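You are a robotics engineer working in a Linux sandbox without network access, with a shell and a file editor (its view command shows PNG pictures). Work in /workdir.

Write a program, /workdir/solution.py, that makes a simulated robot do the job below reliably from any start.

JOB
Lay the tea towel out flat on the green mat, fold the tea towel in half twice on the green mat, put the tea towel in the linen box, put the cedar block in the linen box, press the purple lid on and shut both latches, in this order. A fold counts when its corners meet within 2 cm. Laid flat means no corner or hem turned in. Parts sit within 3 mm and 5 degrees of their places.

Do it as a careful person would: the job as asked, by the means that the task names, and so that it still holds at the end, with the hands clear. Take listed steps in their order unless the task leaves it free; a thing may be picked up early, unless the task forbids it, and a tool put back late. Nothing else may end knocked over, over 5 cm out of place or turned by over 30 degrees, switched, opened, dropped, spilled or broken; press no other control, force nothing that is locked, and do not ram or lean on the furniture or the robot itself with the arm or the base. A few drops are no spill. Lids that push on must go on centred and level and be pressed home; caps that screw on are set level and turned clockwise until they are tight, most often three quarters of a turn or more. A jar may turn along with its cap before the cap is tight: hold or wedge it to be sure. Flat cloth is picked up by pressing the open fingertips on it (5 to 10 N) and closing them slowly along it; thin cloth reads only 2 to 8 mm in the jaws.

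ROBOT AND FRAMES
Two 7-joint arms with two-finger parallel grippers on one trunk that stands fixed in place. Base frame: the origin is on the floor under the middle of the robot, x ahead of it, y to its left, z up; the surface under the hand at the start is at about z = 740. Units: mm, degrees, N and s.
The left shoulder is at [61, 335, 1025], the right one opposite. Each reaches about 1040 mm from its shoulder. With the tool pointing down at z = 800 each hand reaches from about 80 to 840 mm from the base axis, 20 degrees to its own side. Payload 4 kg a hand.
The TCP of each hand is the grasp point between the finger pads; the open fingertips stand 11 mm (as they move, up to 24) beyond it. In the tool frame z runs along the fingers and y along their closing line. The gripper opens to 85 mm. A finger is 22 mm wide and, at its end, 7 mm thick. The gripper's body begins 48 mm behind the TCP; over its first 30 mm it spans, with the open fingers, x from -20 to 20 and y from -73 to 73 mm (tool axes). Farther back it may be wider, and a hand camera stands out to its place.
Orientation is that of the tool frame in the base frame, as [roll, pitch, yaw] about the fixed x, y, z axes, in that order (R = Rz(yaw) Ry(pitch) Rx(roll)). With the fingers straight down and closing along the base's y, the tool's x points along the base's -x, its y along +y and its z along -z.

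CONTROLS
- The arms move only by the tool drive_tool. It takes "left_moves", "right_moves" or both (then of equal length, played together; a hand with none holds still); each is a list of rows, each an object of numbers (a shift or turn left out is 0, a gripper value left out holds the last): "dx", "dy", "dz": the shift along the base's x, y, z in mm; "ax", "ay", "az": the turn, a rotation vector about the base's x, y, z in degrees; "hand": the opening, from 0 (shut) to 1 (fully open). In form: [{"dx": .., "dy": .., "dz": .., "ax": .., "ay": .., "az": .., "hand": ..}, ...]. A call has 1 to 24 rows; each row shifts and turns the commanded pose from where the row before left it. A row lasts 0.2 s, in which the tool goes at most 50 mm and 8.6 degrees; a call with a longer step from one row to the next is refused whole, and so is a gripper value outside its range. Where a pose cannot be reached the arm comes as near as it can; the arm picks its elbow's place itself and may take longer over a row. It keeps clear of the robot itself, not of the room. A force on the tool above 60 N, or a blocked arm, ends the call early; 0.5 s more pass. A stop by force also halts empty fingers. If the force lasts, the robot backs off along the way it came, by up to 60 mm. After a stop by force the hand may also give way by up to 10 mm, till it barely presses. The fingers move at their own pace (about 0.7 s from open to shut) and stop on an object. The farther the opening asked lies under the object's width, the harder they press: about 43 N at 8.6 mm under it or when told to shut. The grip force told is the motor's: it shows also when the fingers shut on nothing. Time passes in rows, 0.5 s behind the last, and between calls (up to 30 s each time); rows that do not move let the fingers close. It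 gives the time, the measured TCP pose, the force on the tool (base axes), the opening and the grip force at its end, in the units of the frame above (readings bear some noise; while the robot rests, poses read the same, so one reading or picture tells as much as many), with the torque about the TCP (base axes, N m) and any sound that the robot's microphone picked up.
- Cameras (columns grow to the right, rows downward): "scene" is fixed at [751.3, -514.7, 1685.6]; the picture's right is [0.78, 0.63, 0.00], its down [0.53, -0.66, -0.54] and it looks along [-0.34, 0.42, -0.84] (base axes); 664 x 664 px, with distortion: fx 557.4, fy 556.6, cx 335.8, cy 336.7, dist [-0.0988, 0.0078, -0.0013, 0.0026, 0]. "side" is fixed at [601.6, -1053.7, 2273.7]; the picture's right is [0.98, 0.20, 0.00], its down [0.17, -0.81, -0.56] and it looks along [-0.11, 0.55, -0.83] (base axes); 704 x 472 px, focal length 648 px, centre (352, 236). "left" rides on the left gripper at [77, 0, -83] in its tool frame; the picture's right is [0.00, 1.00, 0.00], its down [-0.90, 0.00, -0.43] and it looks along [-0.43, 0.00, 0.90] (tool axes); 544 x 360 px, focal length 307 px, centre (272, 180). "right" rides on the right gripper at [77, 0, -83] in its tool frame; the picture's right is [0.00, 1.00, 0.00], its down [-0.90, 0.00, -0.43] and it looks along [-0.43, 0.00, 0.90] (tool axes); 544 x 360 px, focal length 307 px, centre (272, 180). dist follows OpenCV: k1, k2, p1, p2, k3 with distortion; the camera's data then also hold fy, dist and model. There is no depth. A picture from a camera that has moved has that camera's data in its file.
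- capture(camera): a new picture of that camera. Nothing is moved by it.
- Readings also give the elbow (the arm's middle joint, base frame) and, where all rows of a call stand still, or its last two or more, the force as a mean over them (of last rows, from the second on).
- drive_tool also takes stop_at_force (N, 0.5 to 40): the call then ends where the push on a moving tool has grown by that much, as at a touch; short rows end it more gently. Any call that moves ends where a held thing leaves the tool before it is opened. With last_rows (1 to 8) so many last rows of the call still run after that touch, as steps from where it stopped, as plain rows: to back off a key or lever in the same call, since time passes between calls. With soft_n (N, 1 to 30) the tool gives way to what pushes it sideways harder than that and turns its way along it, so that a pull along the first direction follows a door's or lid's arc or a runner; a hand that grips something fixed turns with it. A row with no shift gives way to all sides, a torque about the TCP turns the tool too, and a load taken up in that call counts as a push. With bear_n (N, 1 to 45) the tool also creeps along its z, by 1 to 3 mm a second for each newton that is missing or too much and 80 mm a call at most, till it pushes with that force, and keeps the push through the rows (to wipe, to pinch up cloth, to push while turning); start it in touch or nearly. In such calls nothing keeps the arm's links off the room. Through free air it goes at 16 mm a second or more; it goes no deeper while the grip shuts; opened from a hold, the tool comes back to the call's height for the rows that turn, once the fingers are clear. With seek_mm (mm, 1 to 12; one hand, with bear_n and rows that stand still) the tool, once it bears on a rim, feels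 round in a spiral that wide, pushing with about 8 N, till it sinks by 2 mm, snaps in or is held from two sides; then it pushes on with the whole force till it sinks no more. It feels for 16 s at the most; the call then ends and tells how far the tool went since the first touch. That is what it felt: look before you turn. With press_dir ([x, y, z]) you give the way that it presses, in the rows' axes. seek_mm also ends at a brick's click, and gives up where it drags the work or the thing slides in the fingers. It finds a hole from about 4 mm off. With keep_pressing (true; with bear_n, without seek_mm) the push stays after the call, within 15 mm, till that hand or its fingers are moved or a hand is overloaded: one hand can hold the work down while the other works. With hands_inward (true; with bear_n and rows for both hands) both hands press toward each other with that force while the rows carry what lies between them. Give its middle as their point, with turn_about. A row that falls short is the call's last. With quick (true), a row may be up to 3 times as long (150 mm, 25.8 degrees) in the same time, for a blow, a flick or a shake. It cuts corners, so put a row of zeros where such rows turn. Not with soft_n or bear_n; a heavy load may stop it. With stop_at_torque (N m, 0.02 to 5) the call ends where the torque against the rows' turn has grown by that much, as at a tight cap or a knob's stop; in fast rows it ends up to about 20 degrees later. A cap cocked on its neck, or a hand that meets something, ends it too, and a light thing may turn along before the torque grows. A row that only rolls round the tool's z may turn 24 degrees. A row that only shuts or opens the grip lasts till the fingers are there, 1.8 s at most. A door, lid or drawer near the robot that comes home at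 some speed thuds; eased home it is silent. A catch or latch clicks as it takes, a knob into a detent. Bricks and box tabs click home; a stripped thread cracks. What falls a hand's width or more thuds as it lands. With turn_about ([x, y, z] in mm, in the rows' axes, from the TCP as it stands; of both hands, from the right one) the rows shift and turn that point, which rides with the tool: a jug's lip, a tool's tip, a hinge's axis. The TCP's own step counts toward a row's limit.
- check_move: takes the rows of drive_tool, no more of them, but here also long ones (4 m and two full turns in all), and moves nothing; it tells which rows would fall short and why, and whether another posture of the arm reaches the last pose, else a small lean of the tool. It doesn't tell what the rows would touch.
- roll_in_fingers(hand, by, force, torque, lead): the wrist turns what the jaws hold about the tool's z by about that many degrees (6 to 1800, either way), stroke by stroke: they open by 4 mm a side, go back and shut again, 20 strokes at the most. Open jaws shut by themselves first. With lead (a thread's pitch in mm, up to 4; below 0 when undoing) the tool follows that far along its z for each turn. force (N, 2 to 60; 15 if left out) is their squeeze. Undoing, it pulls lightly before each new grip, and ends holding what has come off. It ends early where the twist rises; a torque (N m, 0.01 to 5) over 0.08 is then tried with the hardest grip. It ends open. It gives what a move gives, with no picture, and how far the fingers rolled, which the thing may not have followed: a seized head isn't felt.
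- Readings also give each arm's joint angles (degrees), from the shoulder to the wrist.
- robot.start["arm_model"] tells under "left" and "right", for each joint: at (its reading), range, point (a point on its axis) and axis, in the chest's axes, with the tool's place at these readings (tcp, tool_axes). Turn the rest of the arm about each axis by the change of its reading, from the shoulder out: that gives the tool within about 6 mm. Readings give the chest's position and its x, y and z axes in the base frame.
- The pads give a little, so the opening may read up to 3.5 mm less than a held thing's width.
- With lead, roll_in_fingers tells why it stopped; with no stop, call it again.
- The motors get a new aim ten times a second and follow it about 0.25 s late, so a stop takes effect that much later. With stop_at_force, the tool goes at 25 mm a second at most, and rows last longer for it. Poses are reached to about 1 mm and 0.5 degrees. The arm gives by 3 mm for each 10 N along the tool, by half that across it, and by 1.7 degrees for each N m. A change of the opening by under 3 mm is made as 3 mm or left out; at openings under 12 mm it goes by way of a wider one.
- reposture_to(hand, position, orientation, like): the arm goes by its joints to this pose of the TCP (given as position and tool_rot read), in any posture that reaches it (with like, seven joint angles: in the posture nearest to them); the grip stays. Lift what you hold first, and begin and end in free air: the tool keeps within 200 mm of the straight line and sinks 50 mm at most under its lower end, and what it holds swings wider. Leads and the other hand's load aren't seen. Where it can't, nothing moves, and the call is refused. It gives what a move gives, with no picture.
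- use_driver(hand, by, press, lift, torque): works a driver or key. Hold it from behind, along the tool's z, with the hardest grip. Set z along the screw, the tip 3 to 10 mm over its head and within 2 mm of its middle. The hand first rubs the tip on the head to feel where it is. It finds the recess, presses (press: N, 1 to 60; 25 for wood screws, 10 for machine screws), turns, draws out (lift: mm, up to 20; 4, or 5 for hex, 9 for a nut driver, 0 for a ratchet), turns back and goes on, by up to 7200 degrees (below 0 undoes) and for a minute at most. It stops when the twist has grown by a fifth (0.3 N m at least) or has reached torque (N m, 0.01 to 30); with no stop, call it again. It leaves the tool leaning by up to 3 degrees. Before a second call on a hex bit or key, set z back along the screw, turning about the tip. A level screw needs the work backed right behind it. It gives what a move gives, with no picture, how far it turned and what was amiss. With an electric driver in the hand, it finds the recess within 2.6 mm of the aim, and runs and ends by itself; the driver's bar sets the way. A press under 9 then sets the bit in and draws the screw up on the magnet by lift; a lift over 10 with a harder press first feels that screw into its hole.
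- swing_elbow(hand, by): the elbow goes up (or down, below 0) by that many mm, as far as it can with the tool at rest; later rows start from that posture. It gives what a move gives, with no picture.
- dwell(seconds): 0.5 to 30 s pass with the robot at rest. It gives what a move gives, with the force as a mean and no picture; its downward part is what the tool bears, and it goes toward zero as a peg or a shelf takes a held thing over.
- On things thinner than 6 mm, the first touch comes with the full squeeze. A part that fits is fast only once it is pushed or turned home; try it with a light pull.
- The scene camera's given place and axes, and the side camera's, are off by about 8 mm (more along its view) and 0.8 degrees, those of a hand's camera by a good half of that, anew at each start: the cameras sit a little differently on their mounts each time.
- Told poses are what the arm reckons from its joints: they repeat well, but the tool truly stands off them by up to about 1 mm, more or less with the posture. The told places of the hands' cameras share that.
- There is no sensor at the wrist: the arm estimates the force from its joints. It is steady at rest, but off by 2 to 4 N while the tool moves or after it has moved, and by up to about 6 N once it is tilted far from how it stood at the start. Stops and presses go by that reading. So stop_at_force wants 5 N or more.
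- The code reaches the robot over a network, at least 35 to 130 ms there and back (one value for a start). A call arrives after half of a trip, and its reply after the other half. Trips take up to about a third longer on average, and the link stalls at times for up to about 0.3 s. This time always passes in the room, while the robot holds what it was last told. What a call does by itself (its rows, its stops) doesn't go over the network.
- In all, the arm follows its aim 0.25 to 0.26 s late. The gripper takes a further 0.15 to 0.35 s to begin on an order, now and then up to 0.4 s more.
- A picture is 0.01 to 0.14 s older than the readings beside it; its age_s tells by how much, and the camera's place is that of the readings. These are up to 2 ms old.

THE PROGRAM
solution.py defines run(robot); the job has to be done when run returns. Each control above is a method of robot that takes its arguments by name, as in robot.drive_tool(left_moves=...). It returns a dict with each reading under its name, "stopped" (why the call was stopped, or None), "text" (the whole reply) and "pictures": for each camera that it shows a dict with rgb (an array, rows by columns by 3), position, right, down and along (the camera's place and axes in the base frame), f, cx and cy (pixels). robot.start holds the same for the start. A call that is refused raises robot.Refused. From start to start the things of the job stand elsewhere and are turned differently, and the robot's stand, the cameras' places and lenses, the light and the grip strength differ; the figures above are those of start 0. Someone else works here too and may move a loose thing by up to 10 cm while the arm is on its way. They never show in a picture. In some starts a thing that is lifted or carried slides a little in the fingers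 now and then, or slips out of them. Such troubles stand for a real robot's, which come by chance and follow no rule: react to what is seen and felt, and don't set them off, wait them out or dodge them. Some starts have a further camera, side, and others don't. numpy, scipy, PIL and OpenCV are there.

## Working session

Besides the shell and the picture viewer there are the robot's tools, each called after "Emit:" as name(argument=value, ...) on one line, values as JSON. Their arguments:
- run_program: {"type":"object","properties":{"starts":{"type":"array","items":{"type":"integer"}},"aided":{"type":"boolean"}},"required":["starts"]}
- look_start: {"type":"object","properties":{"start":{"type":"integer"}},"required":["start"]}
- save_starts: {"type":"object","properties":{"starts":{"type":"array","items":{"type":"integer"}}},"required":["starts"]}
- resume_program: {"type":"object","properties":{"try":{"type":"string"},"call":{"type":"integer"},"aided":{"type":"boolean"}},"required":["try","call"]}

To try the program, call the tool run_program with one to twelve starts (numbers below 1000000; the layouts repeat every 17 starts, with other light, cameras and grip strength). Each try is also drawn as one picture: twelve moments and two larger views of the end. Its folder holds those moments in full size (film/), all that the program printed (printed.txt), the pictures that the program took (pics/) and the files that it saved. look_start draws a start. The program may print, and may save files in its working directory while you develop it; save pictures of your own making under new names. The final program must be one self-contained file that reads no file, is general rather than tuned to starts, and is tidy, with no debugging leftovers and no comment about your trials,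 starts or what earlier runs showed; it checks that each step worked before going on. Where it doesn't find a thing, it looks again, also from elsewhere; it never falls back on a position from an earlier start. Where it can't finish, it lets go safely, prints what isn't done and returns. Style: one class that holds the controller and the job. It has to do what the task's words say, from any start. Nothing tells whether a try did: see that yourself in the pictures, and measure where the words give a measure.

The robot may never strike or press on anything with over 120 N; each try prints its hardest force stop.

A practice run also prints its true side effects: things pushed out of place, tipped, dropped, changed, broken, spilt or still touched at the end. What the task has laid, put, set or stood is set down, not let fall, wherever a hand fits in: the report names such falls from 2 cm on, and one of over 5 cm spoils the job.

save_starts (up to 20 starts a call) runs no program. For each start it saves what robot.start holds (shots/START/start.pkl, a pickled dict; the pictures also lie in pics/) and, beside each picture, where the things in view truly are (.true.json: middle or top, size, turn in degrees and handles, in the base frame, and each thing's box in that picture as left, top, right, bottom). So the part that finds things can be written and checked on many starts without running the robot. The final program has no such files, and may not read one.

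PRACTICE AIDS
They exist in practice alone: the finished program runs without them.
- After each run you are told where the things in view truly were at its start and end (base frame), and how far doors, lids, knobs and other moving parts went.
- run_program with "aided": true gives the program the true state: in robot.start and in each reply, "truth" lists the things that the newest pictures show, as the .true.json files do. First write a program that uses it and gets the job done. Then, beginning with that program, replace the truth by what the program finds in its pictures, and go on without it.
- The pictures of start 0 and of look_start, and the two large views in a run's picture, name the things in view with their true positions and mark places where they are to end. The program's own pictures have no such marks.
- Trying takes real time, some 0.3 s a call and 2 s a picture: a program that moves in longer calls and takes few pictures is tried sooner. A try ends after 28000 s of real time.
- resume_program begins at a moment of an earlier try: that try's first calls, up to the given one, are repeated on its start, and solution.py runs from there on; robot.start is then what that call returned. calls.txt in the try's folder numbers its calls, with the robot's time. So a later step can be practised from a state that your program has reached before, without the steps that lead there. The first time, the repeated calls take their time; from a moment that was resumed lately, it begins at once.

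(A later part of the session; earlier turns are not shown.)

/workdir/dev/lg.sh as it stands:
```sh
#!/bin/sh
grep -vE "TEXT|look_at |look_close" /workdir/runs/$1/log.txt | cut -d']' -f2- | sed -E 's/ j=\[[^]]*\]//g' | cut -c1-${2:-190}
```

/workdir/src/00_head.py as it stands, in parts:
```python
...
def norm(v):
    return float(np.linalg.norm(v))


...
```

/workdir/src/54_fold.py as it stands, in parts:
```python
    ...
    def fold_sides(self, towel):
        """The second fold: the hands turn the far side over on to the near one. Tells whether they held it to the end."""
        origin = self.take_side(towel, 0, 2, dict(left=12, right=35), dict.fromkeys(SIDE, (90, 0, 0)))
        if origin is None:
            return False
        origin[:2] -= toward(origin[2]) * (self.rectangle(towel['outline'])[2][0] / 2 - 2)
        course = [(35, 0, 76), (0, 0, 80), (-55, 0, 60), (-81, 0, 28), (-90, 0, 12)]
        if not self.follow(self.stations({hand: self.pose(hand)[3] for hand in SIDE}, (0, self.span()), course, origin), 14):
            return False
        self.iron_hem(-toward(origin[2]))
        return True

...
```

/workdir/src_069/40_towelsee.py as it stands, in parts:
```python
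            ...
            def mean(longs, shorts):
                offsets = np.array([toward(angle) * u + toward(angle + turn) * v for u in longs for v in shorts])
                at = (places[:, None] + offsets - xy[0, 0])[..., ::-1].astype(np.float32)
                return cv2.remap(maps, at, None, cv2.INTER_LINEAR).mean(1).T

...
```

```bash
cd /workdir; cat dev/t_caps.py | head -40; for s in 95 96 97 98 99 100 102 103 105 106; do echo "$s $(awk '/STEP F1/{f=1} f&&/cap .*(sprung|look_at_mat)/{print $4, $6, $7} /RES2/{exit}' runs/070_start$s/log.txt | tr '\n' '|')"; done
```

```text
import sys,re; sys.path.insert(0,'/workdir/dev')
from off import *
# t_caps.py RUN size ncols start:cap ... : look_at_mat from above, other pictures raw
run=sys.argv[1]; size=int(sys.argv[2]); n=int(sys.argv[3]); ims=[]
for a in sys.argv[4:]:
  s,caps=a.split(':'); s=int(s); r=glob.glob(f'runs/{run}_start{s}')[0]; j=job(s)
  for i in map(int,caps.split(',')):
    c=pickle.load(open(f'{r}/c{i:03d}.pkl','rb')); p=dev(j,c); T=tr(c,'tea towel'); H=size*3//4
    if c['tag']=='look_at_mat':
        mid=np.array(j.mat[:2]); half=170
        xy=j.grid(mid,(half,half*4/3),half*2/H); im=draw(j,p,None,745,None,xy).copy()
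        for k,q in enumerate(T['own_corners'] if T else []):
            u=((np.array(q[:2])-xy[0,0])/(half*2/H))[::-1].astype(int); cv2.circle(im,tuple(map(int,u)),2,(255,0,0),-1); cv2.putText(im,str(k),(int(u[0])+3,int(u[1])),0,.35,(255,255,0),1)
    elif c['cam'] in ('scene','side'):
        u,v=project(c,[np.add(T['centre'],[0,0,10]) if T else [j.mat[0],j.mat[1],800]])[0].astype(int); b=np.pad(c['rgb'],((200,200),(200,200),(0,0))); im=b[v+200-105:v+200+105,u+200-140:u+200+140]
    else: im=c['rgb'][:,32:512]
    im=cv2.resize(im,(size,H),interpolation=cv2.INTER_AREA if im.shape[1]>size else cv2.INTER_CUBIC)
    im=np.clip(im*(200/max(1,np.percentile(im,92))),0,255).astype(np.uint8); cv2.putText(im,f"{s}:{i} {c['tag']}",(3,14),0,.45,(255,255,0),1); ims.append(im)
ims+=[ims[0]*0]*(-len(ims)%n)
save('v/a.png',sheet(ims,n))
95 28 look_at_mat [[252,60,748],[254,61,744],[530,60,748],[523,61,759]]|33 sprung [[256,60,745],[254,59,744],[319,57,756],[252,59,751]]|34 look_at_mat [[253,59,745],[254,59,744],[228,59,754],[236,68,746]]|
96 27 look_at_mat [[353,71,750],[355,71,744],[632,67,744],[623,73,751]]|32 sprung [[355,69,750],[355,70,744],[455,50,751],[413,69,767]]|33 look_at_mat [[353,74,749],[356,73,744],[421,51,751],[354,49,769]]|
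97 27 look_at_mat [[254,72,746],[255,72,744],[530,67,744],[526,69,749]]|32 sprung [[257,73,747],[255,72,744],[277,66,766],[250,63,751]]|33 look_at_mat [[257,73,747],[255,72,744],[264,67,760],[249,64,750]]|
98 27 look_at_mat [[252,61,750],[254,60,744],[530,56,744],[524,60,746]]|38 sprung [[269,76,746],[255,58,744],[282,49,771],[268,50,772]]|39 look_at_mat [[272,77,745],[255,58,744],[249,60,758],[250,63,752]]|
99 34 look_at_mat [[629,59,749],[626,58,746],[352,58,744],[356,60,757]]|42 sprung [[364,56,763],[370,55,761],[353,54,744],[362,59,749]]|43 look_at_mat [[330,54,747],[342,55,751],[353,54,744],[361,59,747]]|
100 59 look_at_mat [[525,61,759],[523,57,751],[246,50,747],[255,59,744]]|64 sprung [[247,60,745],[265,46,755],[247,49,744],[254,56,744]]|65 look_at_mat [[244,66,744],[244,53,746],[247,49,744],[253,57,744]]|
102 27 look_at_mat [[252,61,746],[256,60,744],[533,54,744],[525,58,753]]|32 sprung [[255,61,746],[256,61,745],[271,50,768],[251,51,751]]|33 look_at_mat [[255,61,746],[256,61,745],[250,52,754],[250,52,749]]|
103 27 look_at_mat [[303,72,746],[307,72,744],[581,70,747],[574,73,757]]|32 sprung [[308,73,747],[307,71,744],[323,66,765],[306,72,754]]|33 look_at_mat [[308,73,745],[307,71,744],[309,70,759],[304,74,750]]|
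105 27 look_at_mat [[252,61,747],[258,59,744],[532,54,744],[525,60,749]]|32 sprung [[258,63,746],[258,58,744],[299,60,755],[256,58,751]]|33 look_at_mat [[257,63,746],[258,58,744],[263,62,756],[249,63,748]]|
106 38 look_at_mat [[251,73,746],[257,73,744],[532,67,749],[529,72,749]]|43 sprung [[253,71,747],[257,72,744],[289,74,759],[264,70,761]]|44 look_at_mat [[253,72,747],[257,72,744],[275,74,754],[260,70,758]]|
```

```bash
cd /workdir; python3 dev/t_caps.py 070 300 5 95:28,31,32,33,34 96:27,30,31,32,33 99:34,40,41,42,43 105:27,30,31,32,33 106:38,41,42,43,44
```

```text
(no output)
```

View /workdir/v/a.png

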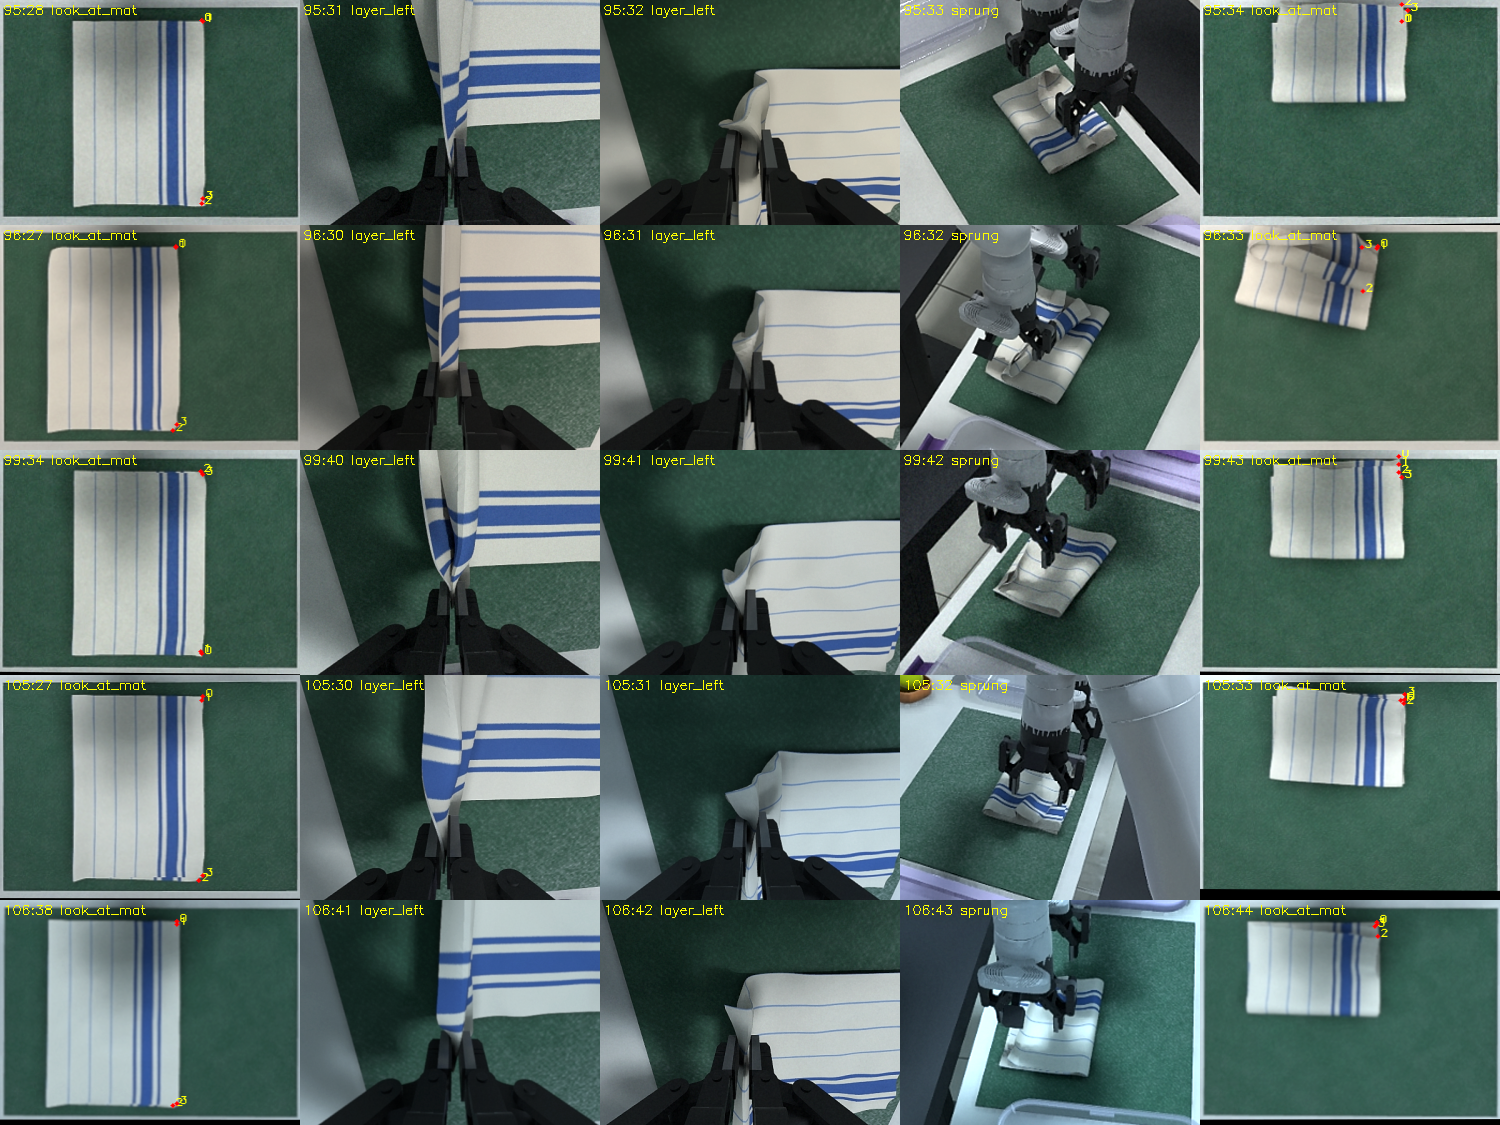

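```bash
cd /workdir; cat > dev/t_f2.py <<'E'
import sys,glob,re,ast,numpy as np
for run in sys.argv[1:]:
  for d in sorted(glob.glob(f'runs/{run}_start*'),key=lambda d:int(d.split('start')[1])):
    L=open(d+'/log.txt').read().split('\n'); i=0
    for k,l in enumerate(L):
        if 'STEP F2 True' in l:
            a=max(j for j in range(k) if 'CHECK [28' in L[j] or 'CHECK [27' in L[j])
            cap=lambda l: np.array(ast.literal_eval(re.search(r'\[\[.*\]\]',l).group(0)))
            c0=cap([l for l in L[:a] if 'look_at_mat' in l][-1]); sp=[l for l in L[a:k] if 'sprung' in l]; c2=cap(L[k+1])
            sw=[l for l in L[a:k] if 'swept' in l]; w=re.findall(r'w=([\d.]+) g=(\d+)',sw[-1]); cov=[l.split()[-1] for l in L[a:k] if 'covered' in l]
            far=np.argsort(-c0[:,0])[:2]; near=np.argsort(c0[:,0])[:2]; far=far[np.argsort(c0[far,2])]
            ref=c2[near].mean(0)
            f=lambda c:' '.join('(%3d,%3d,%2d)'%(*(c[i,:2]-ref[:2]),c[i,2]-744) for i in far)
            print(d.split('/')[1][:3],d.split('start')[1].rjust(3),'far',far,'before',' '.join('(%3d,%2d)'%(c0[i,0]-c0[near,0].mean(),c0[i,2]-744) for i in far),'sprung',f(cap(sp[-1])) if sp else '','end',f(c2),'w',*[a for a,b in w],'cov',*cov,'=>',int(np.linalg.norm(c2[:,None]-c2,axis=2).max()))
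E
python3 dev/t_f2.py 061 062 063 064 069 070
```

```text
061  70 far [2 3] before (277, 7) (269,16) sprung (  7, -3,14) ( -5, -2, 1) end (-23,-12, 9) ( -5, -2, 3) w 3.2 7.6 cov 0 0 => 28Traceback (most recent call last):
  File "/workdir/dev/t_f2.py", line 9, in <module>
    c0=cap([l for l in L[:a] if 'look_at_mat' in l][-1]); sp=[l for l in L[a:k] if 'sprung' in l]; c2=cap(L[k+1])
                                                                                                      ~~~^^^^^^^^
  File "/workdir/dev/t_f2.py", line 8, in <lambda>
    cap=lambda l: np.array(ast.literal_eval(re.search(r'\[\[.*\]\]',l).group(0)))
                                            ^^^^^^^^^^^^^^^^^^^^^^^^^^^^^^^^
AttributeError: 'NoneType' object has no attribute 'group'
```

```bash
cd /workdir; sed -i "s/c2=cap(L\[k+1\])/c2=cap([l for l in L[k:] if 'look_at_mat' in l][0])/" dev/t_f2.py; python3 dev/t_f2.py 059 060 061 069 070
```

```text
059   1 far [3 2] before (270,17) (272,20) sprung (  5,-14,23) (  8,-10,20) end ( -3, -7, 6) ( -8, -7, 8) w 2.8 5.6 cov 100.0 100.0 => 14
059   2 far [2 3] before (275, 4) (269, 6) sprung (157,-63, 1) (  1,  6, 8) end (139,-60,18) (  1,  6, 7) w 8.4 3.2 cov 100.0 100.0 => 153
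059   3 far [2 3] before (275, 0) (272, 2) sprung ( 10, -4,17) (  2, -4,16) end (  2, -3,12) (  0, -3,11) w 6.7 7.7 cov 100.0 100.0 => 12
059   5 far [1 0] before (253, 4) (258, 5) sprung (191,-89, 5) ( 55,  7, 5) end (173,-112, 6) ( 68, -2, 5) w 2.3 6.2 cov 100.0 100.0 => 206
059   7 far [2 3] before (278, 4) (272, 5) sprung ( 35,  4,12) ( -1,  0,12) end (  7,  5,13) ( -3,  2, 9) w 3.4 5.7 cov 100.0 100.0 => 17
059   8 far [2 3] before (276, 0) (272, 1) sprung ( 11, -4,21) (  5, -4,19) end ( -1, -4,15) (  0, -2,14) w 6.5 8.0 cov 100.0 100.0 => 16
059  12 far [2 3] before (277, 0) (270,16) sprung ( 12, -9,23) ( -5, -6, 3) end (  1, -8,10) ( -6, -6, 4) w 7.6 7.1 cov 100.0 100.0 => 12
059  14 far [1 0] before (271, 2) (276, 9) sprung (142,-76,13) ( -4,  3,10) end (136,-83,18) (-12,  0, 0) w 8.4 3.5 cov 100.0 100.0 => 171
059  22 far [2 3] before (276, 0) (272, 2) sprung ( 16, -2,24) (  2, -4,13) end (  4,  0,16) (  1, -3,12) w 6.1 8.4 cov 100.0 100.0 => 14
059  33 far [2 3] before (279, 3) (275, 4) sprung ( 14,  1,17) (  2,  5,14) end ( -3,  3,11) ( -4,  6,10) w 3.6 6.8 cov 100.0 100.0 => 12
060   1 far [2 3] before (279, 0) (269,18) sprung (  5, -6,20) (-17, -4, 1) end (-24, -9, 9) (-18, -4, 0) w 6.5 5.9 cov 0 0 => 29
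060   2 far [1 0] before (276, 0) (278, 6) sprung ( 49, -3, 8) ( 54,  2,19) end (-31, -3,10) (-57,  4, 0) w 5.2 5.2 cov 20 0 => 61
060   3 far [2 3] before (276, 0) (272, 2) sprung ( 52, -6,10) ( 53, -1,14) end ( 20, -6, 7) (  8,  0,11) w 7.0 5.8 cov 0 4 => 24
060   5 far [1 0] before (255, 0) (277, 1) sprung ( 15, -8,20) (-26, -1, 7) end (  7, -4,20) (-25, -1, 9) w 5.9 4.7 cov 1 1 => 33
060   6 far [1 0] before (257, 0) (274, 6) sprung ( 40, -5, 7) ( 49,  2, 8) end (  7,-11,18) (-33,  2, 3) w 4.4 3.2 cov 0 0 => 45
060   7 far [1 0] before (273, 3) (277, 7) sprung ( 60, -1, 7) ( 66,  6,13) end ( 15, -7, 9) ( 13,  7,16) w 6.1 6.5 cov 7 0 => 21
060   8 far [2 3] before (278, 0) (272, 6) sprung ( 18,-22,17) ( -1, -8,10) end ( 16, -3,20) ( -5, -3,10) w 6.5 6.5 cov 0 0 => 25
060   9 far [1 0] before (271,10) (271,15) sprung (  7,-16,14) (  0, -3,18) end (-13,-11, 6) (-33, -2,-3) w 3.2 3.6 cov 0 0 => 39
060  11 far [1 0] before (257, 0) (273,14) sprung ( 17, -4,22) (-24,  2, 3) end ( 10, -1,21) (-25,  2, 2) w 6.6 3.5 cov 0 15 => 40
060  14 far [1 0] before (252, 0) (274, 8) sprung ( 11, -2,20) (-24,  6, 6) end (  6,  0,19) (-24,  6, 5) w 5.7 3.2 cov 0 0 => 33
060  16 far [3 2] before (258, 0) (273,17) sprung ( 42, -5,11) ( 28,  3,23) end (  5,-10,13) (-25,  1, 4) w 11.3 3.2 cov 0 0 => 34
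061  70 far [2 3] before (277, 7) (269,16) sprung (  7, -3,14) ( -5, -2, 1) end (-23,-12, 9) ( -5, -2, 3) w 3.2 7.6 cov 0 0 => 28
061  71 far [2 3] before (275, 0) (271, 7) sprung ( 11, -4,20) ( -2, -2, 4) end (  6, -3,16) ( -2, -2, 4) w 7.0 5.9 cov 0 1 => 17
061  72 far [2 3] before (275, 5) (273, 5) sprung (  0, -5,17) ( -4,-12,14) end (-12, -7,10) (-13, -6, 9) w 3.2 3.6 cov 0 0 => 16
061  74 far [2 3] before (276, 0) (270, 6) sprung ( 20,  0,21) (  5,  2,20) end (  2,  6,10) ( -1,  6, 4) w 7.5 5.1 cov 0 0 => 12
061  76 far [3 2] before (258, 0) (277, 8) sprung ( 37,-16,15) (-12,  2, 8) end ( 35,-17,15) ( -8,  6, 8) w 2.7 7.2 cov 0 0 => 49
061  77 far [2 3] before (276, 0) (274, 5) sprung ( 11, -4,20) (  2, -2,19) end (  2, -3,14) ( -2,  0,12) w 6.4 6.4 cov 0 0 => 12
061  79 far [2 3] before (277, 0) (276, 1) sprung ( 19, -3,23) ( 10,-15,18) end ( -1, -3,17) ( -2, -6,17) w 3.6 6.0 cov 0 0 => 18
061  80 far [2 3] before (276, 5) (274, 6) sprung (  5, -6,18) (  6, -4,17) end (  1, -3, 7) ( -4, -2, 7) w 11.5 6.3 cov 0 0 => 8
069  83 far [2 3] before (277, 0) (273, 9) sprung ( 23, -3,24) ( -4, -2, 6) end (  0, -1,17) ( -6,  0, 5) w 3.2 10.4 cov 3 0 => 17
069  84 far [0 1] before (278, 2) (266,18) sprung (  8, -5,19) ( -6, -4, 2) end (-11, -7,13) ( -7, -4, 2) w 3.0 8.0 cov 0 0 => 19
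069  85 far [1 0] before (274, 4) (276, 6) sprung ( 12, -6,13) ( -9,  1,11) end (  3,  1, 6) (-11,  2, 5) w 5.9 5.1 cov 0 0 => 15
069  86 far [2 3] before (277, 6) (270,15) sprung (  2, -7,20) (-10, -3, 2) end (-12, -9,13) (-10, -3, 3) w 3.2 4.0 cov 0 0 => 20
069  87 far [2 3] before (278, 4) (275, 5) sprung ( 19, -5,23) ( 13,-16,17) end ( -6, -2,15) ( -6, -3,14) w 3.5 7.5 cov 0 2 => 16
069  88 far [2 3] before (276, 2) (267, 3) sprung (  9, -3,22) ( -1,  0,16) end (  2, -2,13) ( -4,  0,13) w 6.8 7.2 cov 0 0 => 13
069  89 far [2 3] before (278, 0) (274, 1) sprung ( 13, -6,23) (  4, -2,21) end (-11, -4,15) ( -8,  2, 9) w 9.0 8.6 cov 0 0 => 20
069  91 far [2 3] before (279, 0) (270,12) sprung ( 10,  3,15) (  0,  3, 3) end (  4,  8,11) ( -1,  5, 3) w 4.5 8.0 cov 0 0 => 14
069  92 far [2 3] before (278, 6) (259,20) sprung (  6, -7,22) ( -3,  0, 2) end (-14, -9,16) ( -6,  0, 2) w 3.2 3.2 cov 0 0 => 23
069  93 far [2 3] before (277, 6) (273, 6) sprung (  6, -4,15) ( -2, -4,16) end ( -4, -3,11) ( -5, -3, 9) w 11.5 7.0 cov 0 0 => 12
069  94 far [2 3] before (276, 0) (274, 1) sprung ( 23, -4,25) (  2, -7,18) end (  4, -4,17) ( -1, -5,14) w 8.4 8.8 cov 0 0 => 16
070  95 far [2 3] before (277, 4) (270,15) sprung ( 65, -2,12) ( -1,  0, 7) end (-25,  0,10) (-17,  9, 2) w 3.1 12.9 cov 118 0 => 27
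070  96 far [2 3] before (278, 0) (269, 7) sprung (100,-23, 7) ( 58, -4,23) end ( 66,-22, 7) (  0,-24,25) w 12.4 7.1 cov 0 0 => 71
070  97 far [2 3] before (275, 0) (271, 5) sprung ( 21, -6,22) ( -6, -9, 7) end (  8, -5,16) ( -7, -8, 6) w 3.2 6.8 cov 0 8 => 19
070  98 far [2 3] before (277, 0) (271, 2) sprung ( 18,-18,27) (  4,-17,28) end (-14, -7,14) (-13, -4, 8) w 4.4 3.5 cov 167 0 228 0 102 0 => 31
070  99 far [1 0] before (272, 2) (275, 5) sprung ( 13, -1,17) (  7,  0,19) end (-15, -1, 7) (-27, -2, 3) w 3.3 4.0 cov 1945 226 2 0 => 31
070 100 far [1 0] before (272, 7) (274,15) sprung ( 15, -7,11) ( -3,  7, 1) end ( -6,  0, 2) ( -6, 13, 0) w 6.8 2.4 cov 0 0 => 17
070 102 far [2 3] before (279, 0) (271, 9) sprung ( 15,-11,24) ( -4,-10, 7) end ( -5, -9,10) ( -5, -9, 5) w 4.0 6.8 cov 0 0 => 14
070 103 far [2 3] before (276, 3) (269,13) sprung ( 15, -6,21) ( -1,  0,10) end (  1, -2,15) ( -3,  2, 6) w 3.5 2.9 cov 0 11 => 15
070 105 far [2 3] before (277, 0) (270, 5) sprung ( 41,  0,11) ( -1, -2, 7) end (  5,  1,12) ( -8,  2, 4) w 4.0 6.5 cov 0 0 => 16
070 105 far [2 3] before (277, 0) (268,17) sprung ( 34, -7,25) ( -3, -5, 8) end (  1, -3,13) ( -4, -5, 6) w 3.1 8.1 cov 0 0 => 11
070 106 far [2 3] before (278, 5) (275, 5) sprung ( 34,  2,15) (  9, -2,17) end ( 20,  2,10) (  5, -2,14) w 6.0 8.8 cov 0 57 => 23
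```

```bash
cd /workdir; sh dev/lg.sh 070_start101 210 | grep -E "frame|IRON|STAND|cap .*look_at_mat|NOTE" | sed 's/, /,/g; s/ bare \[[^]]*\]//' | head -50;  grep "look_at_mat" runs/070_start101/log.txt | awk '{printf "%s,",$4}'
```

```text
 cap 16 left look_at_mat [[588,199,786],[537,-122,761],[345,-147,744],[399,242,752]] 0.8 786.0
 frame [[394.0,248.0],[605.0,215.0],[571.0,-155.0],[346.0,-146.0]] dent 8.7 lack 60.7 share 80.0 gaps [6.9,6.1,1.4,0.0]
 cap 20 left look_at_mat [[288,220,744],[319,-154,760],[574,-166,755],[552,211,744]] 1.0 760.0
 frame [[290.0,220.0],[568.0,230.0],[579.0,-168.0],[302.0,-176.0]] dent 11.5 lack -1.4 share 102.0 gaps [1.0,13.6,1.6,15.9]
 IRON left [567.6,230.1] 13.6
 IRON right [302.4,-175.7] 15.9
 cap 21 left look_at_mat [[288,220,744],[313,-163,764],[574,-166,755],[550,211,744]] 1.0 764.0
 frame [[291.0,221.0],[552.0,229.0],[579.0,-168.0],[310.0,-175.0]] dent 3.9 lack 13.4 share 102.2 gaps [0.5,2.8,1.1,5.3]
 cap 25 left look_at_mat [[569,222,752],[569,-163,744],[294,-176,744],[304,210,753]] 1.0 755.0
 frame [[293.0,224.0],[573.0,224.0],[572.0,-168.0],[292.0,-177.0]] dent 8.2 lack -0.0 share 103.0 gaps [12.8,2.0,5.3,3.6]
 IRON left [293.4,224.4] 12.8
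 IRON right [571.7,-167.8] 5.3
 cap 26 left look_at_mat [[569,222,752],[570,-166,744],[294,-176,744],[296,217,752]] 1.0 754.0
 frame [[294.0,220.0],[573.0,224.0],[571.0,-169.0],[292.0,-176.0]] dent 3.6 lack -1.0 share 102.9 gaps [1.8,2.5,3.4,2.9]
 STAND short right 3.6 [-1.0,-0.0] 3.5
 cap 31 left look_at_mat [[293,225,744],[313,-158,766],[566,-166,760],[566,216,744]] 1.0 766.0
 frame [[294.0,225.0],[574.0,230.0],[575.0,-167.0],[302.0,-172.0]] dent 7.7 lack 1.4 share 103.3 gaps [1.0,11.4,1.0,11.4]
 IRON left [573.9,229.7] 11.4
 IRON right [301.7,-172.5] 11.4
 cap 32 left look_at_mat [[311,244,744],[321,-142,759],[582,-149,758],[577,233,744]] 1.0 759.0
 frame [[311.0,244.0],[593.0,251.0],[588.0,-151.0],[316.0,-150.0]] dent 8.8 lack 3.5 share 103.8 gaps [0.5,13.0,2.5,5.7]
 cap 36 left look_at_mat [[578,224,759],[557,-146,744],[295,-161,744],[313,230,754]] 1.0 759.0
 frame [[309.0,238.0],[586.0,226.0],[573.0,-166.0],[293.0,-158.0]] dent 11.7 lack -0.7 share 102.9 gaps [4.3,2.0,16.9,1.5]
 IRON right [573.5,-166.3] 16.9
 cap 37 left look_at_mat [[590,214,756],[572,-164,744],[311,-178,744],[322,213,754]] 1.0 756.0
 frame [[315.0,217.0],[597.0,220.0],[593.0,-181.0],[309.0,-176.0]] dent 10.0 lack -1.0 share 104.3 gaps [5.0,2.0,15.7,2.0]
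 cap 41 left look_at_mat [[298,226,744],[314,-157,760],[572,-167,756],[570,217,744]] 1.0 760.0
 frame [[297.0,229.0],[579.0,230.0],[577.0,-169.0],[299.0,-173.0]] dent 9.0 lack -2.4 share 103.7 gaps [2.3,11.7,1.5,13.5]
 IRON left [579.2,230.3] 11.7
 IRON right [299.3,-172.9] 13.5
 cap 42 left look_at_mat [[317,246,744],[328,-133,757],[585,-151,755],[585,233,744]] 1.0 758.0
 frame [[318.0,247.0],[598.0,251.0],[591.0,-151.0],[312.0,-150.0]] dent 9.8 lack -4.3 share 103.9 gaps [1.0,12.5,1.1,14.8]
 cap 46 left look_at_mat [[577,226,754],[550,-142,744],[294,-163,744],[309,228,755]] 1.0 756.0
 frame [[305.0,235.0],[582.0,229.0],[565.0,-168.0],[294.0,-162.0]] dent 9.8 lack 4.6 share 103.1 gaps [4.2,1.6,13.8,1.0]
 IRON right [564.5,-168.0] 13.8
 cap 47 left look_at_mat [[577,226,754],[549,-140,744],[302,-168,744],[309,222,756]] 1.0 756.0
 frame [[306.0,231.0],[582.0,229.0],[582.0,-173.0],[302.0,-167.0]] dent 15.9 lack -1.0 share 103.5 gaps [4.2,2.0,24.0,1.0]
 cap 54 left look_at_mat [[391,234,746],[402,-127,757],[567,-152,753],[572,194,754]] 0.8 767.0
 frame [[386.0,239.0],[602.0,228.0],[585.0,-158.0],[375.0,-143.0]] dent 12.0 lack 64.1 share 80.1 gaps [5.8,4.3,2.5,14.5]
 NOTE stopped in row 8 (left hand): the held thing left the tool; the commanded pose is now the measured one
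 cap 58 left look_at_mat [[570,219,751],[574,-148,744],[324,-193,744],[310,191,753]] 1.0 758.0
 frame [[296.0,205.0],[575.0,221.0],[592.0,-176.0],[322.0,-193.0]] dent 10.1 lack 5.0 share 103.0 gaps [13.2,0.0,15.6,2.2]
16,20,21,25,26,31,32,36,37,41,42,46,47,54,58,
```

```bash
cd /workdir; python3 dev/t_caps.py 070 400 4 101:20,21,25,26,31,32,36,37,41,42,46,47; sed -i 's/(-81, 0, 28), (-90, 0, 12)/(-85, 0, 28), (-95, 0, 12)/' src/54_fold.py
```

```text
(no output)
```

View /workdir/v/a.png

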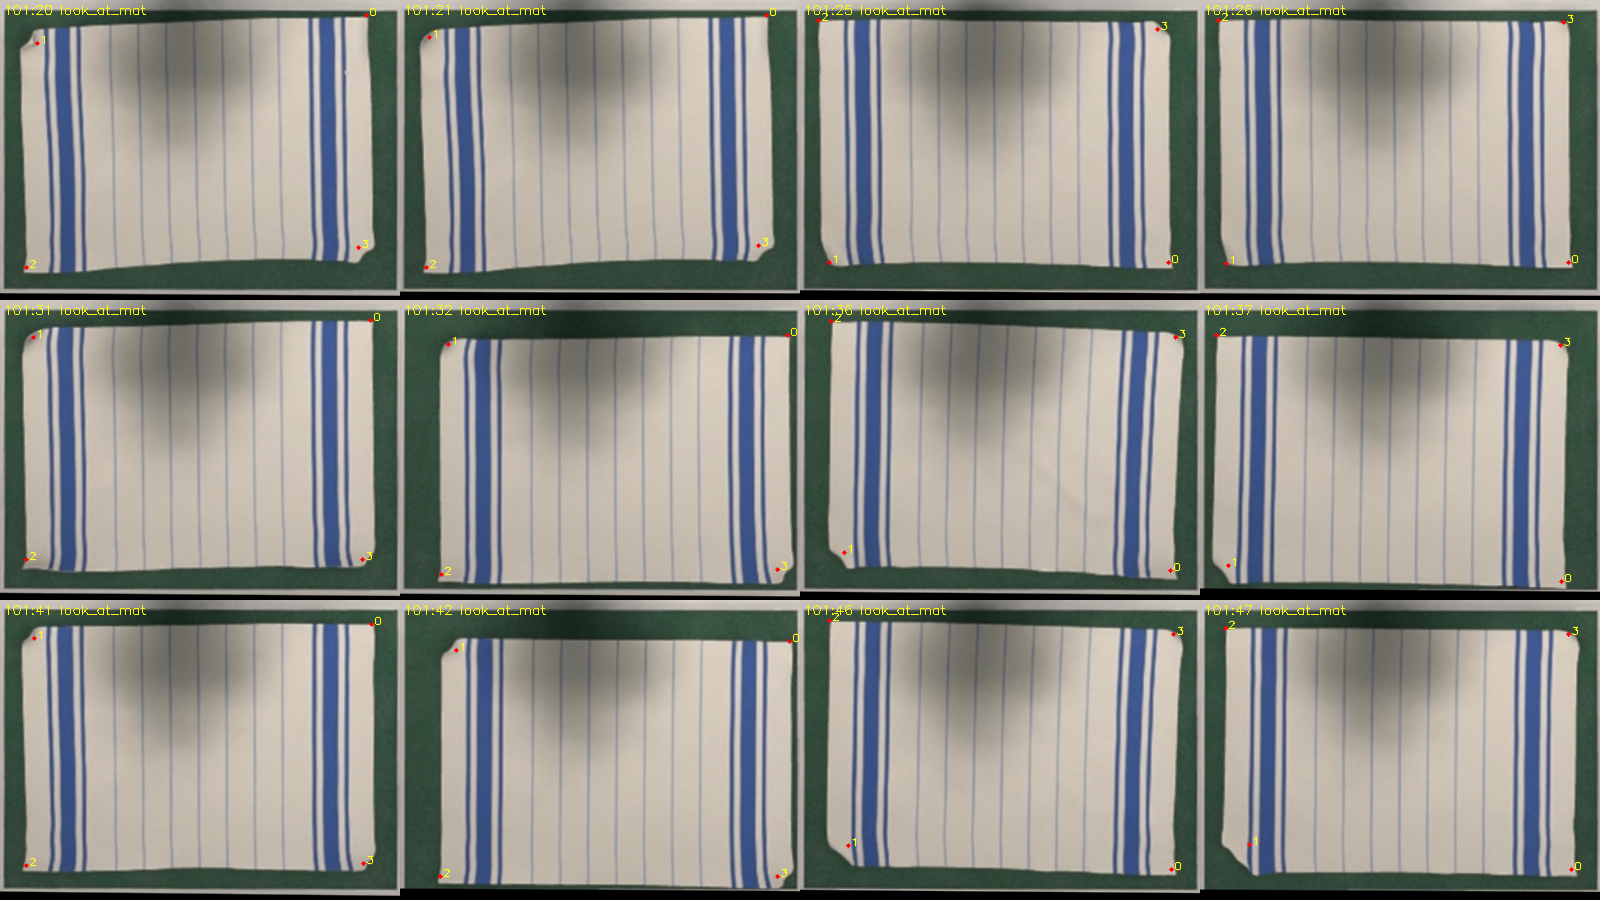

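```bash
cd /workdir; for s in 97 99 102 103 105 106; do echo "$s $(tac runs/070_start$s/log.txt | awk '/STEP IN/{f=1} f&&/cap .*(layer_left|over|back)/{print $4, $5, $6, $7} f&&/swept/{print; exit}' | sed -E 's/ j=\[[^]]*\]//g' | tac | cut -c1-200)"; done; for s in 100 104; do echo == $s; grep -B3 -A2 "NOTE" runs/070_start$s/log.txt | cut -c1-260 | head -40; done
```

```text
97 [271s 813r] swept L [280,27,770,180,0,-5] z=770.0 F=[2.5,8.0,16.7] w=10.4 g=20 R [389,29,770,-180,-33,-5] z=770.2 F=[-0.9,-0.2,11.1] w=3.6 g=4 
37 left layer_left [[254,-7,802],[258,-9,800],[261,-6,810],[249,-6,810]]
38 right layer_left [[254,-8,802],[258,-9,800],[261,-6,810],[249,-6,810]]
39 scene over [[263,-245,997],[262,-247,995],[263,-250,1007],[263,-241,1003]]
99 [396s 1175r] swept L [364,14,770,180,0,-6] z=770.0 F=[-4.4,7.4,15.2] w=7.9 g=37 R [473,19,772,-180,-33,-5] z=772.2 F=[2.4,4.6,14.8] w=13.5 g=40 
47 left layer_left [[332,-20,817],[348,-18,820],[353,-20,803],[363,-20,812]]
48 right layer_left [[332,-20,817],[348,-18,820],[353,-20,803],[363,-20,812]]
49 scene over [[360,-289,1003],[361,-303,1010],[361,-313,995],[360,-320,1006]]
102 [295s 866r] swept L [274,11,770,180,0,-5] z=770.4 F=[0.4,3.4,14.5] w=7.2 g=22 R [381,18,772,-179,-33,-5] z=772.5 F=[1.0,4.9,13.3] w=9.2 g=41 
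37 left layer_left [[260,-20,811],[273,-13,786],[258,-19,814],[255,-22,810]]
38 right layer_left [[260,-20,811],[273,-12,786],[258,-19,814],[255,-22,810]]
39 scene over [[259,-309,1008],[271,-326,989],[259,-306,1010],[257,-305,1006]]
103 [254s 794r] swept L [333,27,770,179,0,-6] z=770.4 F=[4.1,4.0,17.3] w=7.5 g=26 R [438,33,772,-181,-33,-5] z=772.3 F=[1.0,3.4,12.3] w=12.5 g=32 
37 left layer_left [[301,-4,800],[317,2,785],[305,-2,811],[298,-3,805]]
38 right layer_left [[301,-4,800],[317,2,785],[306,-2,811],[299,-3,805]]
39 scene over [[311,-248,994],[319,-266,985],[312,-250,1007],[311,-244,1000]]
105 [666s 1840r] swept L [280,15,770,180,0,-6] z=769.8 F=[-3.1,7.3,14.2] w=8.1 g=33 R [387,22,770,-180,-33,-5] z=770.1 F=[-6.0,5.8,14.7] w=7.8 g=31 
72 left layer_left [[252,-22,807],[253,-23,799],[255,-20,817],[250,-20,814]]
73 right layer_left [[252,-22,807],[253,-23,799],[255,-20,817],[250,-20,814]]
74 scene back [[250,45,752],[256,31,744],[257,50,761],[250,46,755]]
106 [476s 1390r] swept L [282,30,770,180,0,-5] z=770.1 F=[-0.8,7.9,19.2] w=10.4 g=23 R [390,32,770,-180,-33,-5] z=770.5 F=[-2.5,6.9,10.4] w=13.2 g=24 
48 left layer_left [[251,-3,802],[256,-3,795],[267,-7,815],[257,-7,809]]
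49 right layer_left [[251,-3,802],[256,-3,795],[267,-7,815],[257,-6,810]]
50 scene back [[255,52,755],[260,44,744],[268,58,758],[260,54,764]]
== 100
[431s 1408r] KIND 3
[436s 1417r] pressed L [287,130,765,94,1,0] z=764.9 F=[-1.2,-0.1,10.6] w=48.8 g=2 j=[42,32,0,134,2,12,41] R [364,-218,765,-56,2,1] z=765.2 F=[-0.4,2.3,12.5] w=48.8 g=2 j=[11,33,-11,130,24,15,79] 
[438s 1425r] swept L [305,131,768,94,3,0] z=768.5 F=[-5.1,-0.8,13.4] w=2.4 g=31 j=[41,32,1,133,3,12,42] R [381,-206,769,-56,3,2] z=769.0 F=[-1.3,2.0,13.2] w=0.0 g=25 j=[11,34,-12,128,24,15,80] 
[439s 1429r] NOTE stopped in row 4 (right hand): the held thing left the tool; the commanded pose is now the measured one
[441s 1433r] LAYER LEFT [2.4, 0.0]
[445s 1447r] cap 38 scene back [[529,164,757],[503,-148,746],[326,-212,744],[291,143,744]] 0.8 764.0
[449s 1455r] pressed L [290,130,765,94,2,0] z=764.8 F=[1.4,-0.1,10.7] w=48.8 g=1 j=[41,32,0,134,4,12,40] R [368,-216,765,-56,1,0] z=764.9 F=[-0.4,1.1,10.9] w=48.8 g=2 j=[11,34,-12,129,25,16,77] 
[451s 1461r] swept L [308,131,768,94,3,0] z=768.3 F=[-3.3,-0.9,13.1] w=2.4 g=31 j=[41,32,1,132,5,13,40] R [384,-205,768,-56,3,1] z=768.3 F=[-2.1,-0.6,14.8] w=0.0 g=24 j=[11,34,-12,127,25,16,77] 
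[452s 1464r] NOTE stopped in row 3 (right hand): the held thing left the tool; the commanded pose is now the measured one
[454s 1468r] LAYER LEFT [2.4, 0.0]
[458s 1478r] cap 39 scene back [[530,164,757],[503,-147,746],[345,-219,744],[293,144,744]] 0.8 767.0
[462s 1484r] pressed L [284,130,765,94,2,0] z=765.2 F=[0.7,0.5,10.9] w=48.4 g=1 j=[41,32,0,135,5,11,38] R [362,-220,765,-56,1,0] z=764.8 F=[-0.7,1.0,11.5] w=48.8 g=2 j=[10,34,-12,130,27,16,76] 
[468s 1502r] swept L [302,131,768,94,3,0] z=768.4 F=[-4.5,-2.3,12.9] w=2.4 g=31 j=[41,32,0,133,7,12,38] R [379,-208,768,-56,3,1] z=768.4 F=[-1.9,-1.7,11.7] w=1.5 g=3 j=[10,34,-13,128,27,16,76] 
[469s 1506r] NOTE stopped in row 3 (right hand): the held thing left the tool; the commanded pose is now the measured one
[471s 1511r] LAYER LEFT [2.4, 0.4]
[475s 1523r] cap 40 scene back [[531,164,757],[503,-147,746],[346,-214,744],[293,145,744]] 0.8 775.0
== 104
[147s 474r] cap 19 right corners_below [[324,213,744],[336,-166,750],[576,-132,744],[563,178,744]] 0.8 774.0
[147s 474r] KIND 3
[151s 485r] pressed L [332,200,764,88,1,0] z=763.8 F=[-2.6,2.3,11.6] w=49.1 g=3 j=[14,34,-16,133,37,15,28] R [356,-158,765,-96,1,0] z=764.7 F=[-2.9,-0.8,10.1] w=49.7 g=3 j=[30,34,0,127,1,17,52] 
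[153s 490r] NOTE stopped in row 5 (left hand): the force on the tool passed its limit at 60 N (the readings are from after the stop); the commanded pose is now the measured one
[155s 500r] swept L [338,199,767,88,0,0] z=767.2 F=[0.5,-0.1,-1.1] w=2.3 g=30 j=[11,34,-18,132,36,17,30] R [362,-158,768,-96,1,0] z=768.3 F=[-2.6,-0.1,8.1] w=2.3 g=21 j=[30,34,0,126,1,19,52] 
[161s 527r] taut L [289,218,1058,90,0,0] z=1057.5 F=[0.1,-2.4,-1.2] w=2.3 g=31 j=[-17,-7,-35,110,-5,76,72] R [290,-158,1057,-90,0,0] z=1057.4 F=[-3.0,3.3,-2.3] w=2.3 g=21 j=[28,-2,-7,106,0,75,53] in row 4 (right hand): the force
--
[647s 1886r] train L [460,310,956,145,0,0] z=956.3 F=[0.2,-0.4,-1.0] w=2.0 g=31 j=[-2,18,-7,102,2,59,29] R [430,-600,990,-200,0,0] z=990.2 F=[-2.8,-1.0,-1.9] w=84.8 g=0 j=[-24,23,17,88,-7,69,23] 
[651s 1896r] cap 72 right look_beside [[493,283,765],[492,-49,750],[465,130,746],[466,318,918]] 0.5 947.0
[662s 1920r] pinched R [488,-25,769,-83,1,0] z=768.6 F=[-2.1,-1.2,6.8] w=0.0 g=22 j=[14,54,-37,88,40,50,30] 
[663s 1923r] NOTE stopped in row 2 (right hand): the held thing left the tool; the commanded pose is now the measured one
[663s 1923r] lifted R [488,-27,779,-83,0,0] z=779.2 F=[-2.2,0.9,-1.1] w=0.0 g=22 j=[14,53,-38,88,39,52,31] in row 2 (right hand): the held 
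[672s 1943r] pinched R [488,-18,769,-83,0,0] z=769.0 F=[-1.5,1.5,7.0] w=2.0 g=30 j=[14,54,-37,88,39,50,30] 
```

```bash
cd /workdir; for r in 069 070; do echo == $r; for d in $(ls -d runs/${r}_start* | sort -t t -k3 -n); do echo "${d##*start} $(awk '/STEP F1/{f=1} f&&/pressed/{t=$1} f&&/swept/{print t, $1, $0} /STEP F2/{exit}' $d/log.txt | sed -E 's/^\[([0-9]+)s \[([0-9]+)s.*z=([0-9.]+) F=[^ ]* w=([0-9.]+) g=([0-9]+).*z=([0-9.]+) F=[^ ]* w=([0-9.]+) g=([0-9]+).*/\1-\2 L w\4 g\5 R w\7 g\8/' | tr '\n' '|')"; done; done; grep -n "" runs/070_start96/calls.txt | awk -F: '$1>118 && $1<145' | cut -c1-170
```

```text
== 069
83 361-364 L w3.2 g23 R w10.4 g23|
84 370-373 L w3.0 g25 R w8.0 g20|
85 318-321 L w5.9 g16 R w5.1 g20|
86 246-249 L w3.2 g36 R w4.0 g36|
87 307-310 L w3.5 g33 R w7.5 g32|
88 205-208 L w6.8 g31 R w7.2 g41|
89 237-240 L w9.0 g18 R w8.6 g20|
90 292-294 L w2.5 g16 R w3.2 g38|304-306 L w4.0 g8 R w4.7 g10|316-318 L w2.9 g8 R w4.0 g38|
91 266-269 L w4.5 g10 R w8.0 g30|
92 250-253 L w3.2 g16 R w3.2 g40|
93 247-249 L w11.5 g22 R w7.0 g22|
94 245-247 L w8.4 g16 R w8.8 g22|
== 070
95 262-264 L w3.1 g23 R w12.9 g20|
96 222-228 L w12.4 g23 R w7.1 g6|
97 225-228 L w3.2 g25 R w6.8 g21|
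98 260-263 L w7.3 g24 R w5.9 g30|272-275 L w4.4 g38 R w5.5 g24|285-291 L w4.4 g39 R w3.5 g8|
99 334-341 L w4.3 g11 R w4.0 g12|351-354 L w3.3 g41 R w4.0 g40|
100 718-720 L w6.8 g21 R w2.4 g31|
101 
102 247-253 L w4.0 g15 R w6.8 g31|
103 208-214 L w3.5 g15 R w2.9 g37|
104 571-577 L w2.3 g6 R w2.3 g31|588-595 L w3.2 g6 R w2.9 g30|604-611 L w3.2 g4 R w4.8 g19|
105 230-237 L w4.0 g9 R w6.5 g31|
106 432-434 L w6.0 g16 R w8.8 g22|
119:119 220.5 s drive_tool
120:120 222.1 s drive_tool
121:121 224.4 s drive_tool
122:122 225.2 s drive_tool
123:123 225.9 s drive_tool
124:124 226.7 s drive_tool
125:125 227.5 s drive_tool
126:126 228.2 s drive_tool
127:127 230.7 s drive_tool
128:128 230.8 s capture
129:129 230.9 s capture
130:130 234.6 s drive_tool
131:131 237.2 s drive_tool
132:132 238.5 s drive_tool
133:133 238.6 s capture
134:134 240.5 s drive_tool
135:135 243.6 s drive_tool
136:136 245.9 s drive_tool
137:137 250.0 s drive_tool
138:138 250.1 s capture
139:139 252.1 s drive_tool
140:140 256.0 s drive_tool
141:141 257.4 s drive_tool
142:142 259.3 s drive_tool
143:143 267.2 s drive_tool
144:144 268.0 s drive_tool
```

```bash
cd /workdir; for s in 95 96 106; do echo "== $s"; awk '/SHAKE/{f=1} f' runs/070_start$s/log.txt | grep -E "cap .*(look_at_mat|diagonal|look_beside)|ends|put down|NOTE|SHAKE|\] corner" | sed -E 's/ [0-9]+r\]/]/; s/\[\[.*\]\] ([0-9.]+) [0-9.]+$/\1/; s/, /,/g' | cut -c1-110 | tr '\n' '|'; echo; done
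```

```text
== 95
[285s] SHAKE [302.4,-36.9]|[317s] put down ['left']|[324s] cap 35 left look_at_mat 0.3|[334s] corner [492.8,-159.9] -162.0 [488.8,-162.4]|[381s] cap 37 left look_beside 0.2|[400s] cap 38 scene diagonal 0.2|[410s] cap 39 left look_beside 0.7|[410s] ends [381.0,100.7,743.0] [([386.0,182.0],True),([386.0,183.0],False)]|[454s] cap 42 left look_at_mat 0.6|[460s] corner [324.8,116.6] -76.0 [324.8,114.6]|[495s] cap 44 right look_beside 0.2|[495s] put down ['left']|[510s] cap 45 left look_at_mat 0.3|[510s] SHAKE [436.5,24.9]|[544s] put down ['left']|[552s] cap 46 left look_at_mat 0.4|[558s] corner [343.8,100.6] -98.0 [333.8,95.1]|[584s] cap 48 right look_beside 0.3|[612s] cap 49 scene diagonal 0.2|[622s] cap 50 right look_beside 0.4|[622s] ends [380.6,-109.5,743.0] [([495.0,-160.0],False)]|[665s] cap 52 left look_at_mat 0.6|    held = self.fold_ends(self.spread_towel(towel))|
== 96
[250s] SHAKE [396.8,-30.4]|[282s] put down ['left']|[290s] cap 34 left look_at_mat 0.3|[323s] cap 35 right look_beside 0.3|[351s] cap 36 scene diagonal 0.2|[360s] cap 37 right look_beside 0.5|[360s] ends [480.5,-56.3,743.0] [([431.0,-23.0],True),([433.0,-23.0],False)]|[402s] cap 40 left look_at_mat 0.7|[439s] cap 44 left look_at_mat 0.9|[449s] corner [348.3,-141.2] 90.0 [348.3,-142.2]|[481s] cap 46 left look_beside 0.3|[501s] cap 47 scene diagonal 0.2|[512s] cap 48 left look_beside 0.6|[512s] ends [480.1,142.3,743.0] []|[512s] put down ['right']|[520s] cap 49 left look_at_mat 0.6|[529s] corner [440.3,-71.2] 76.0 [435.3,-69.2]|[566s] cap 51 left look_beside 0.2|[608s] cap 52 scene diagonal 0.2|[618s] cap 53 left look_beside 0.4|[618s] ends [480.1,143.2,743.0] [([543.0,156.0],True),([545.0,154.0],False),([570.0,195.0],False)]|[661s] cap 56 left look_at_mat 0.5|    held = self.fold_ends(self.spread_towel(towel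))|
== 106
[490s] SHAKE [323.5,-29.0]|[523s] put down ['left']|[530s] cap 52 left look_at_mat 0.3|[568s] cap 53 right look_beside 0.2|[597s] cap 54 scene diagonal 0.2|[608s] cap 55 right look_beside 0.6|[608s] ends [378.9,-32.0,743.0] [([361.0,-55.0],False)]|[649s] cap 57 left look_at_mat 0.4|    held = self.fold_ends(self.spread_towel(towel))|
```

```bash
cd /workdir; python3 dev/t_caps.py 070 300 5 95:35,37,38,39,42,45,46,49,50,52 96:34,35,36,37,40,44,46,47,48,49 106:52,53,54,55,57
```

```text
(no output)
```

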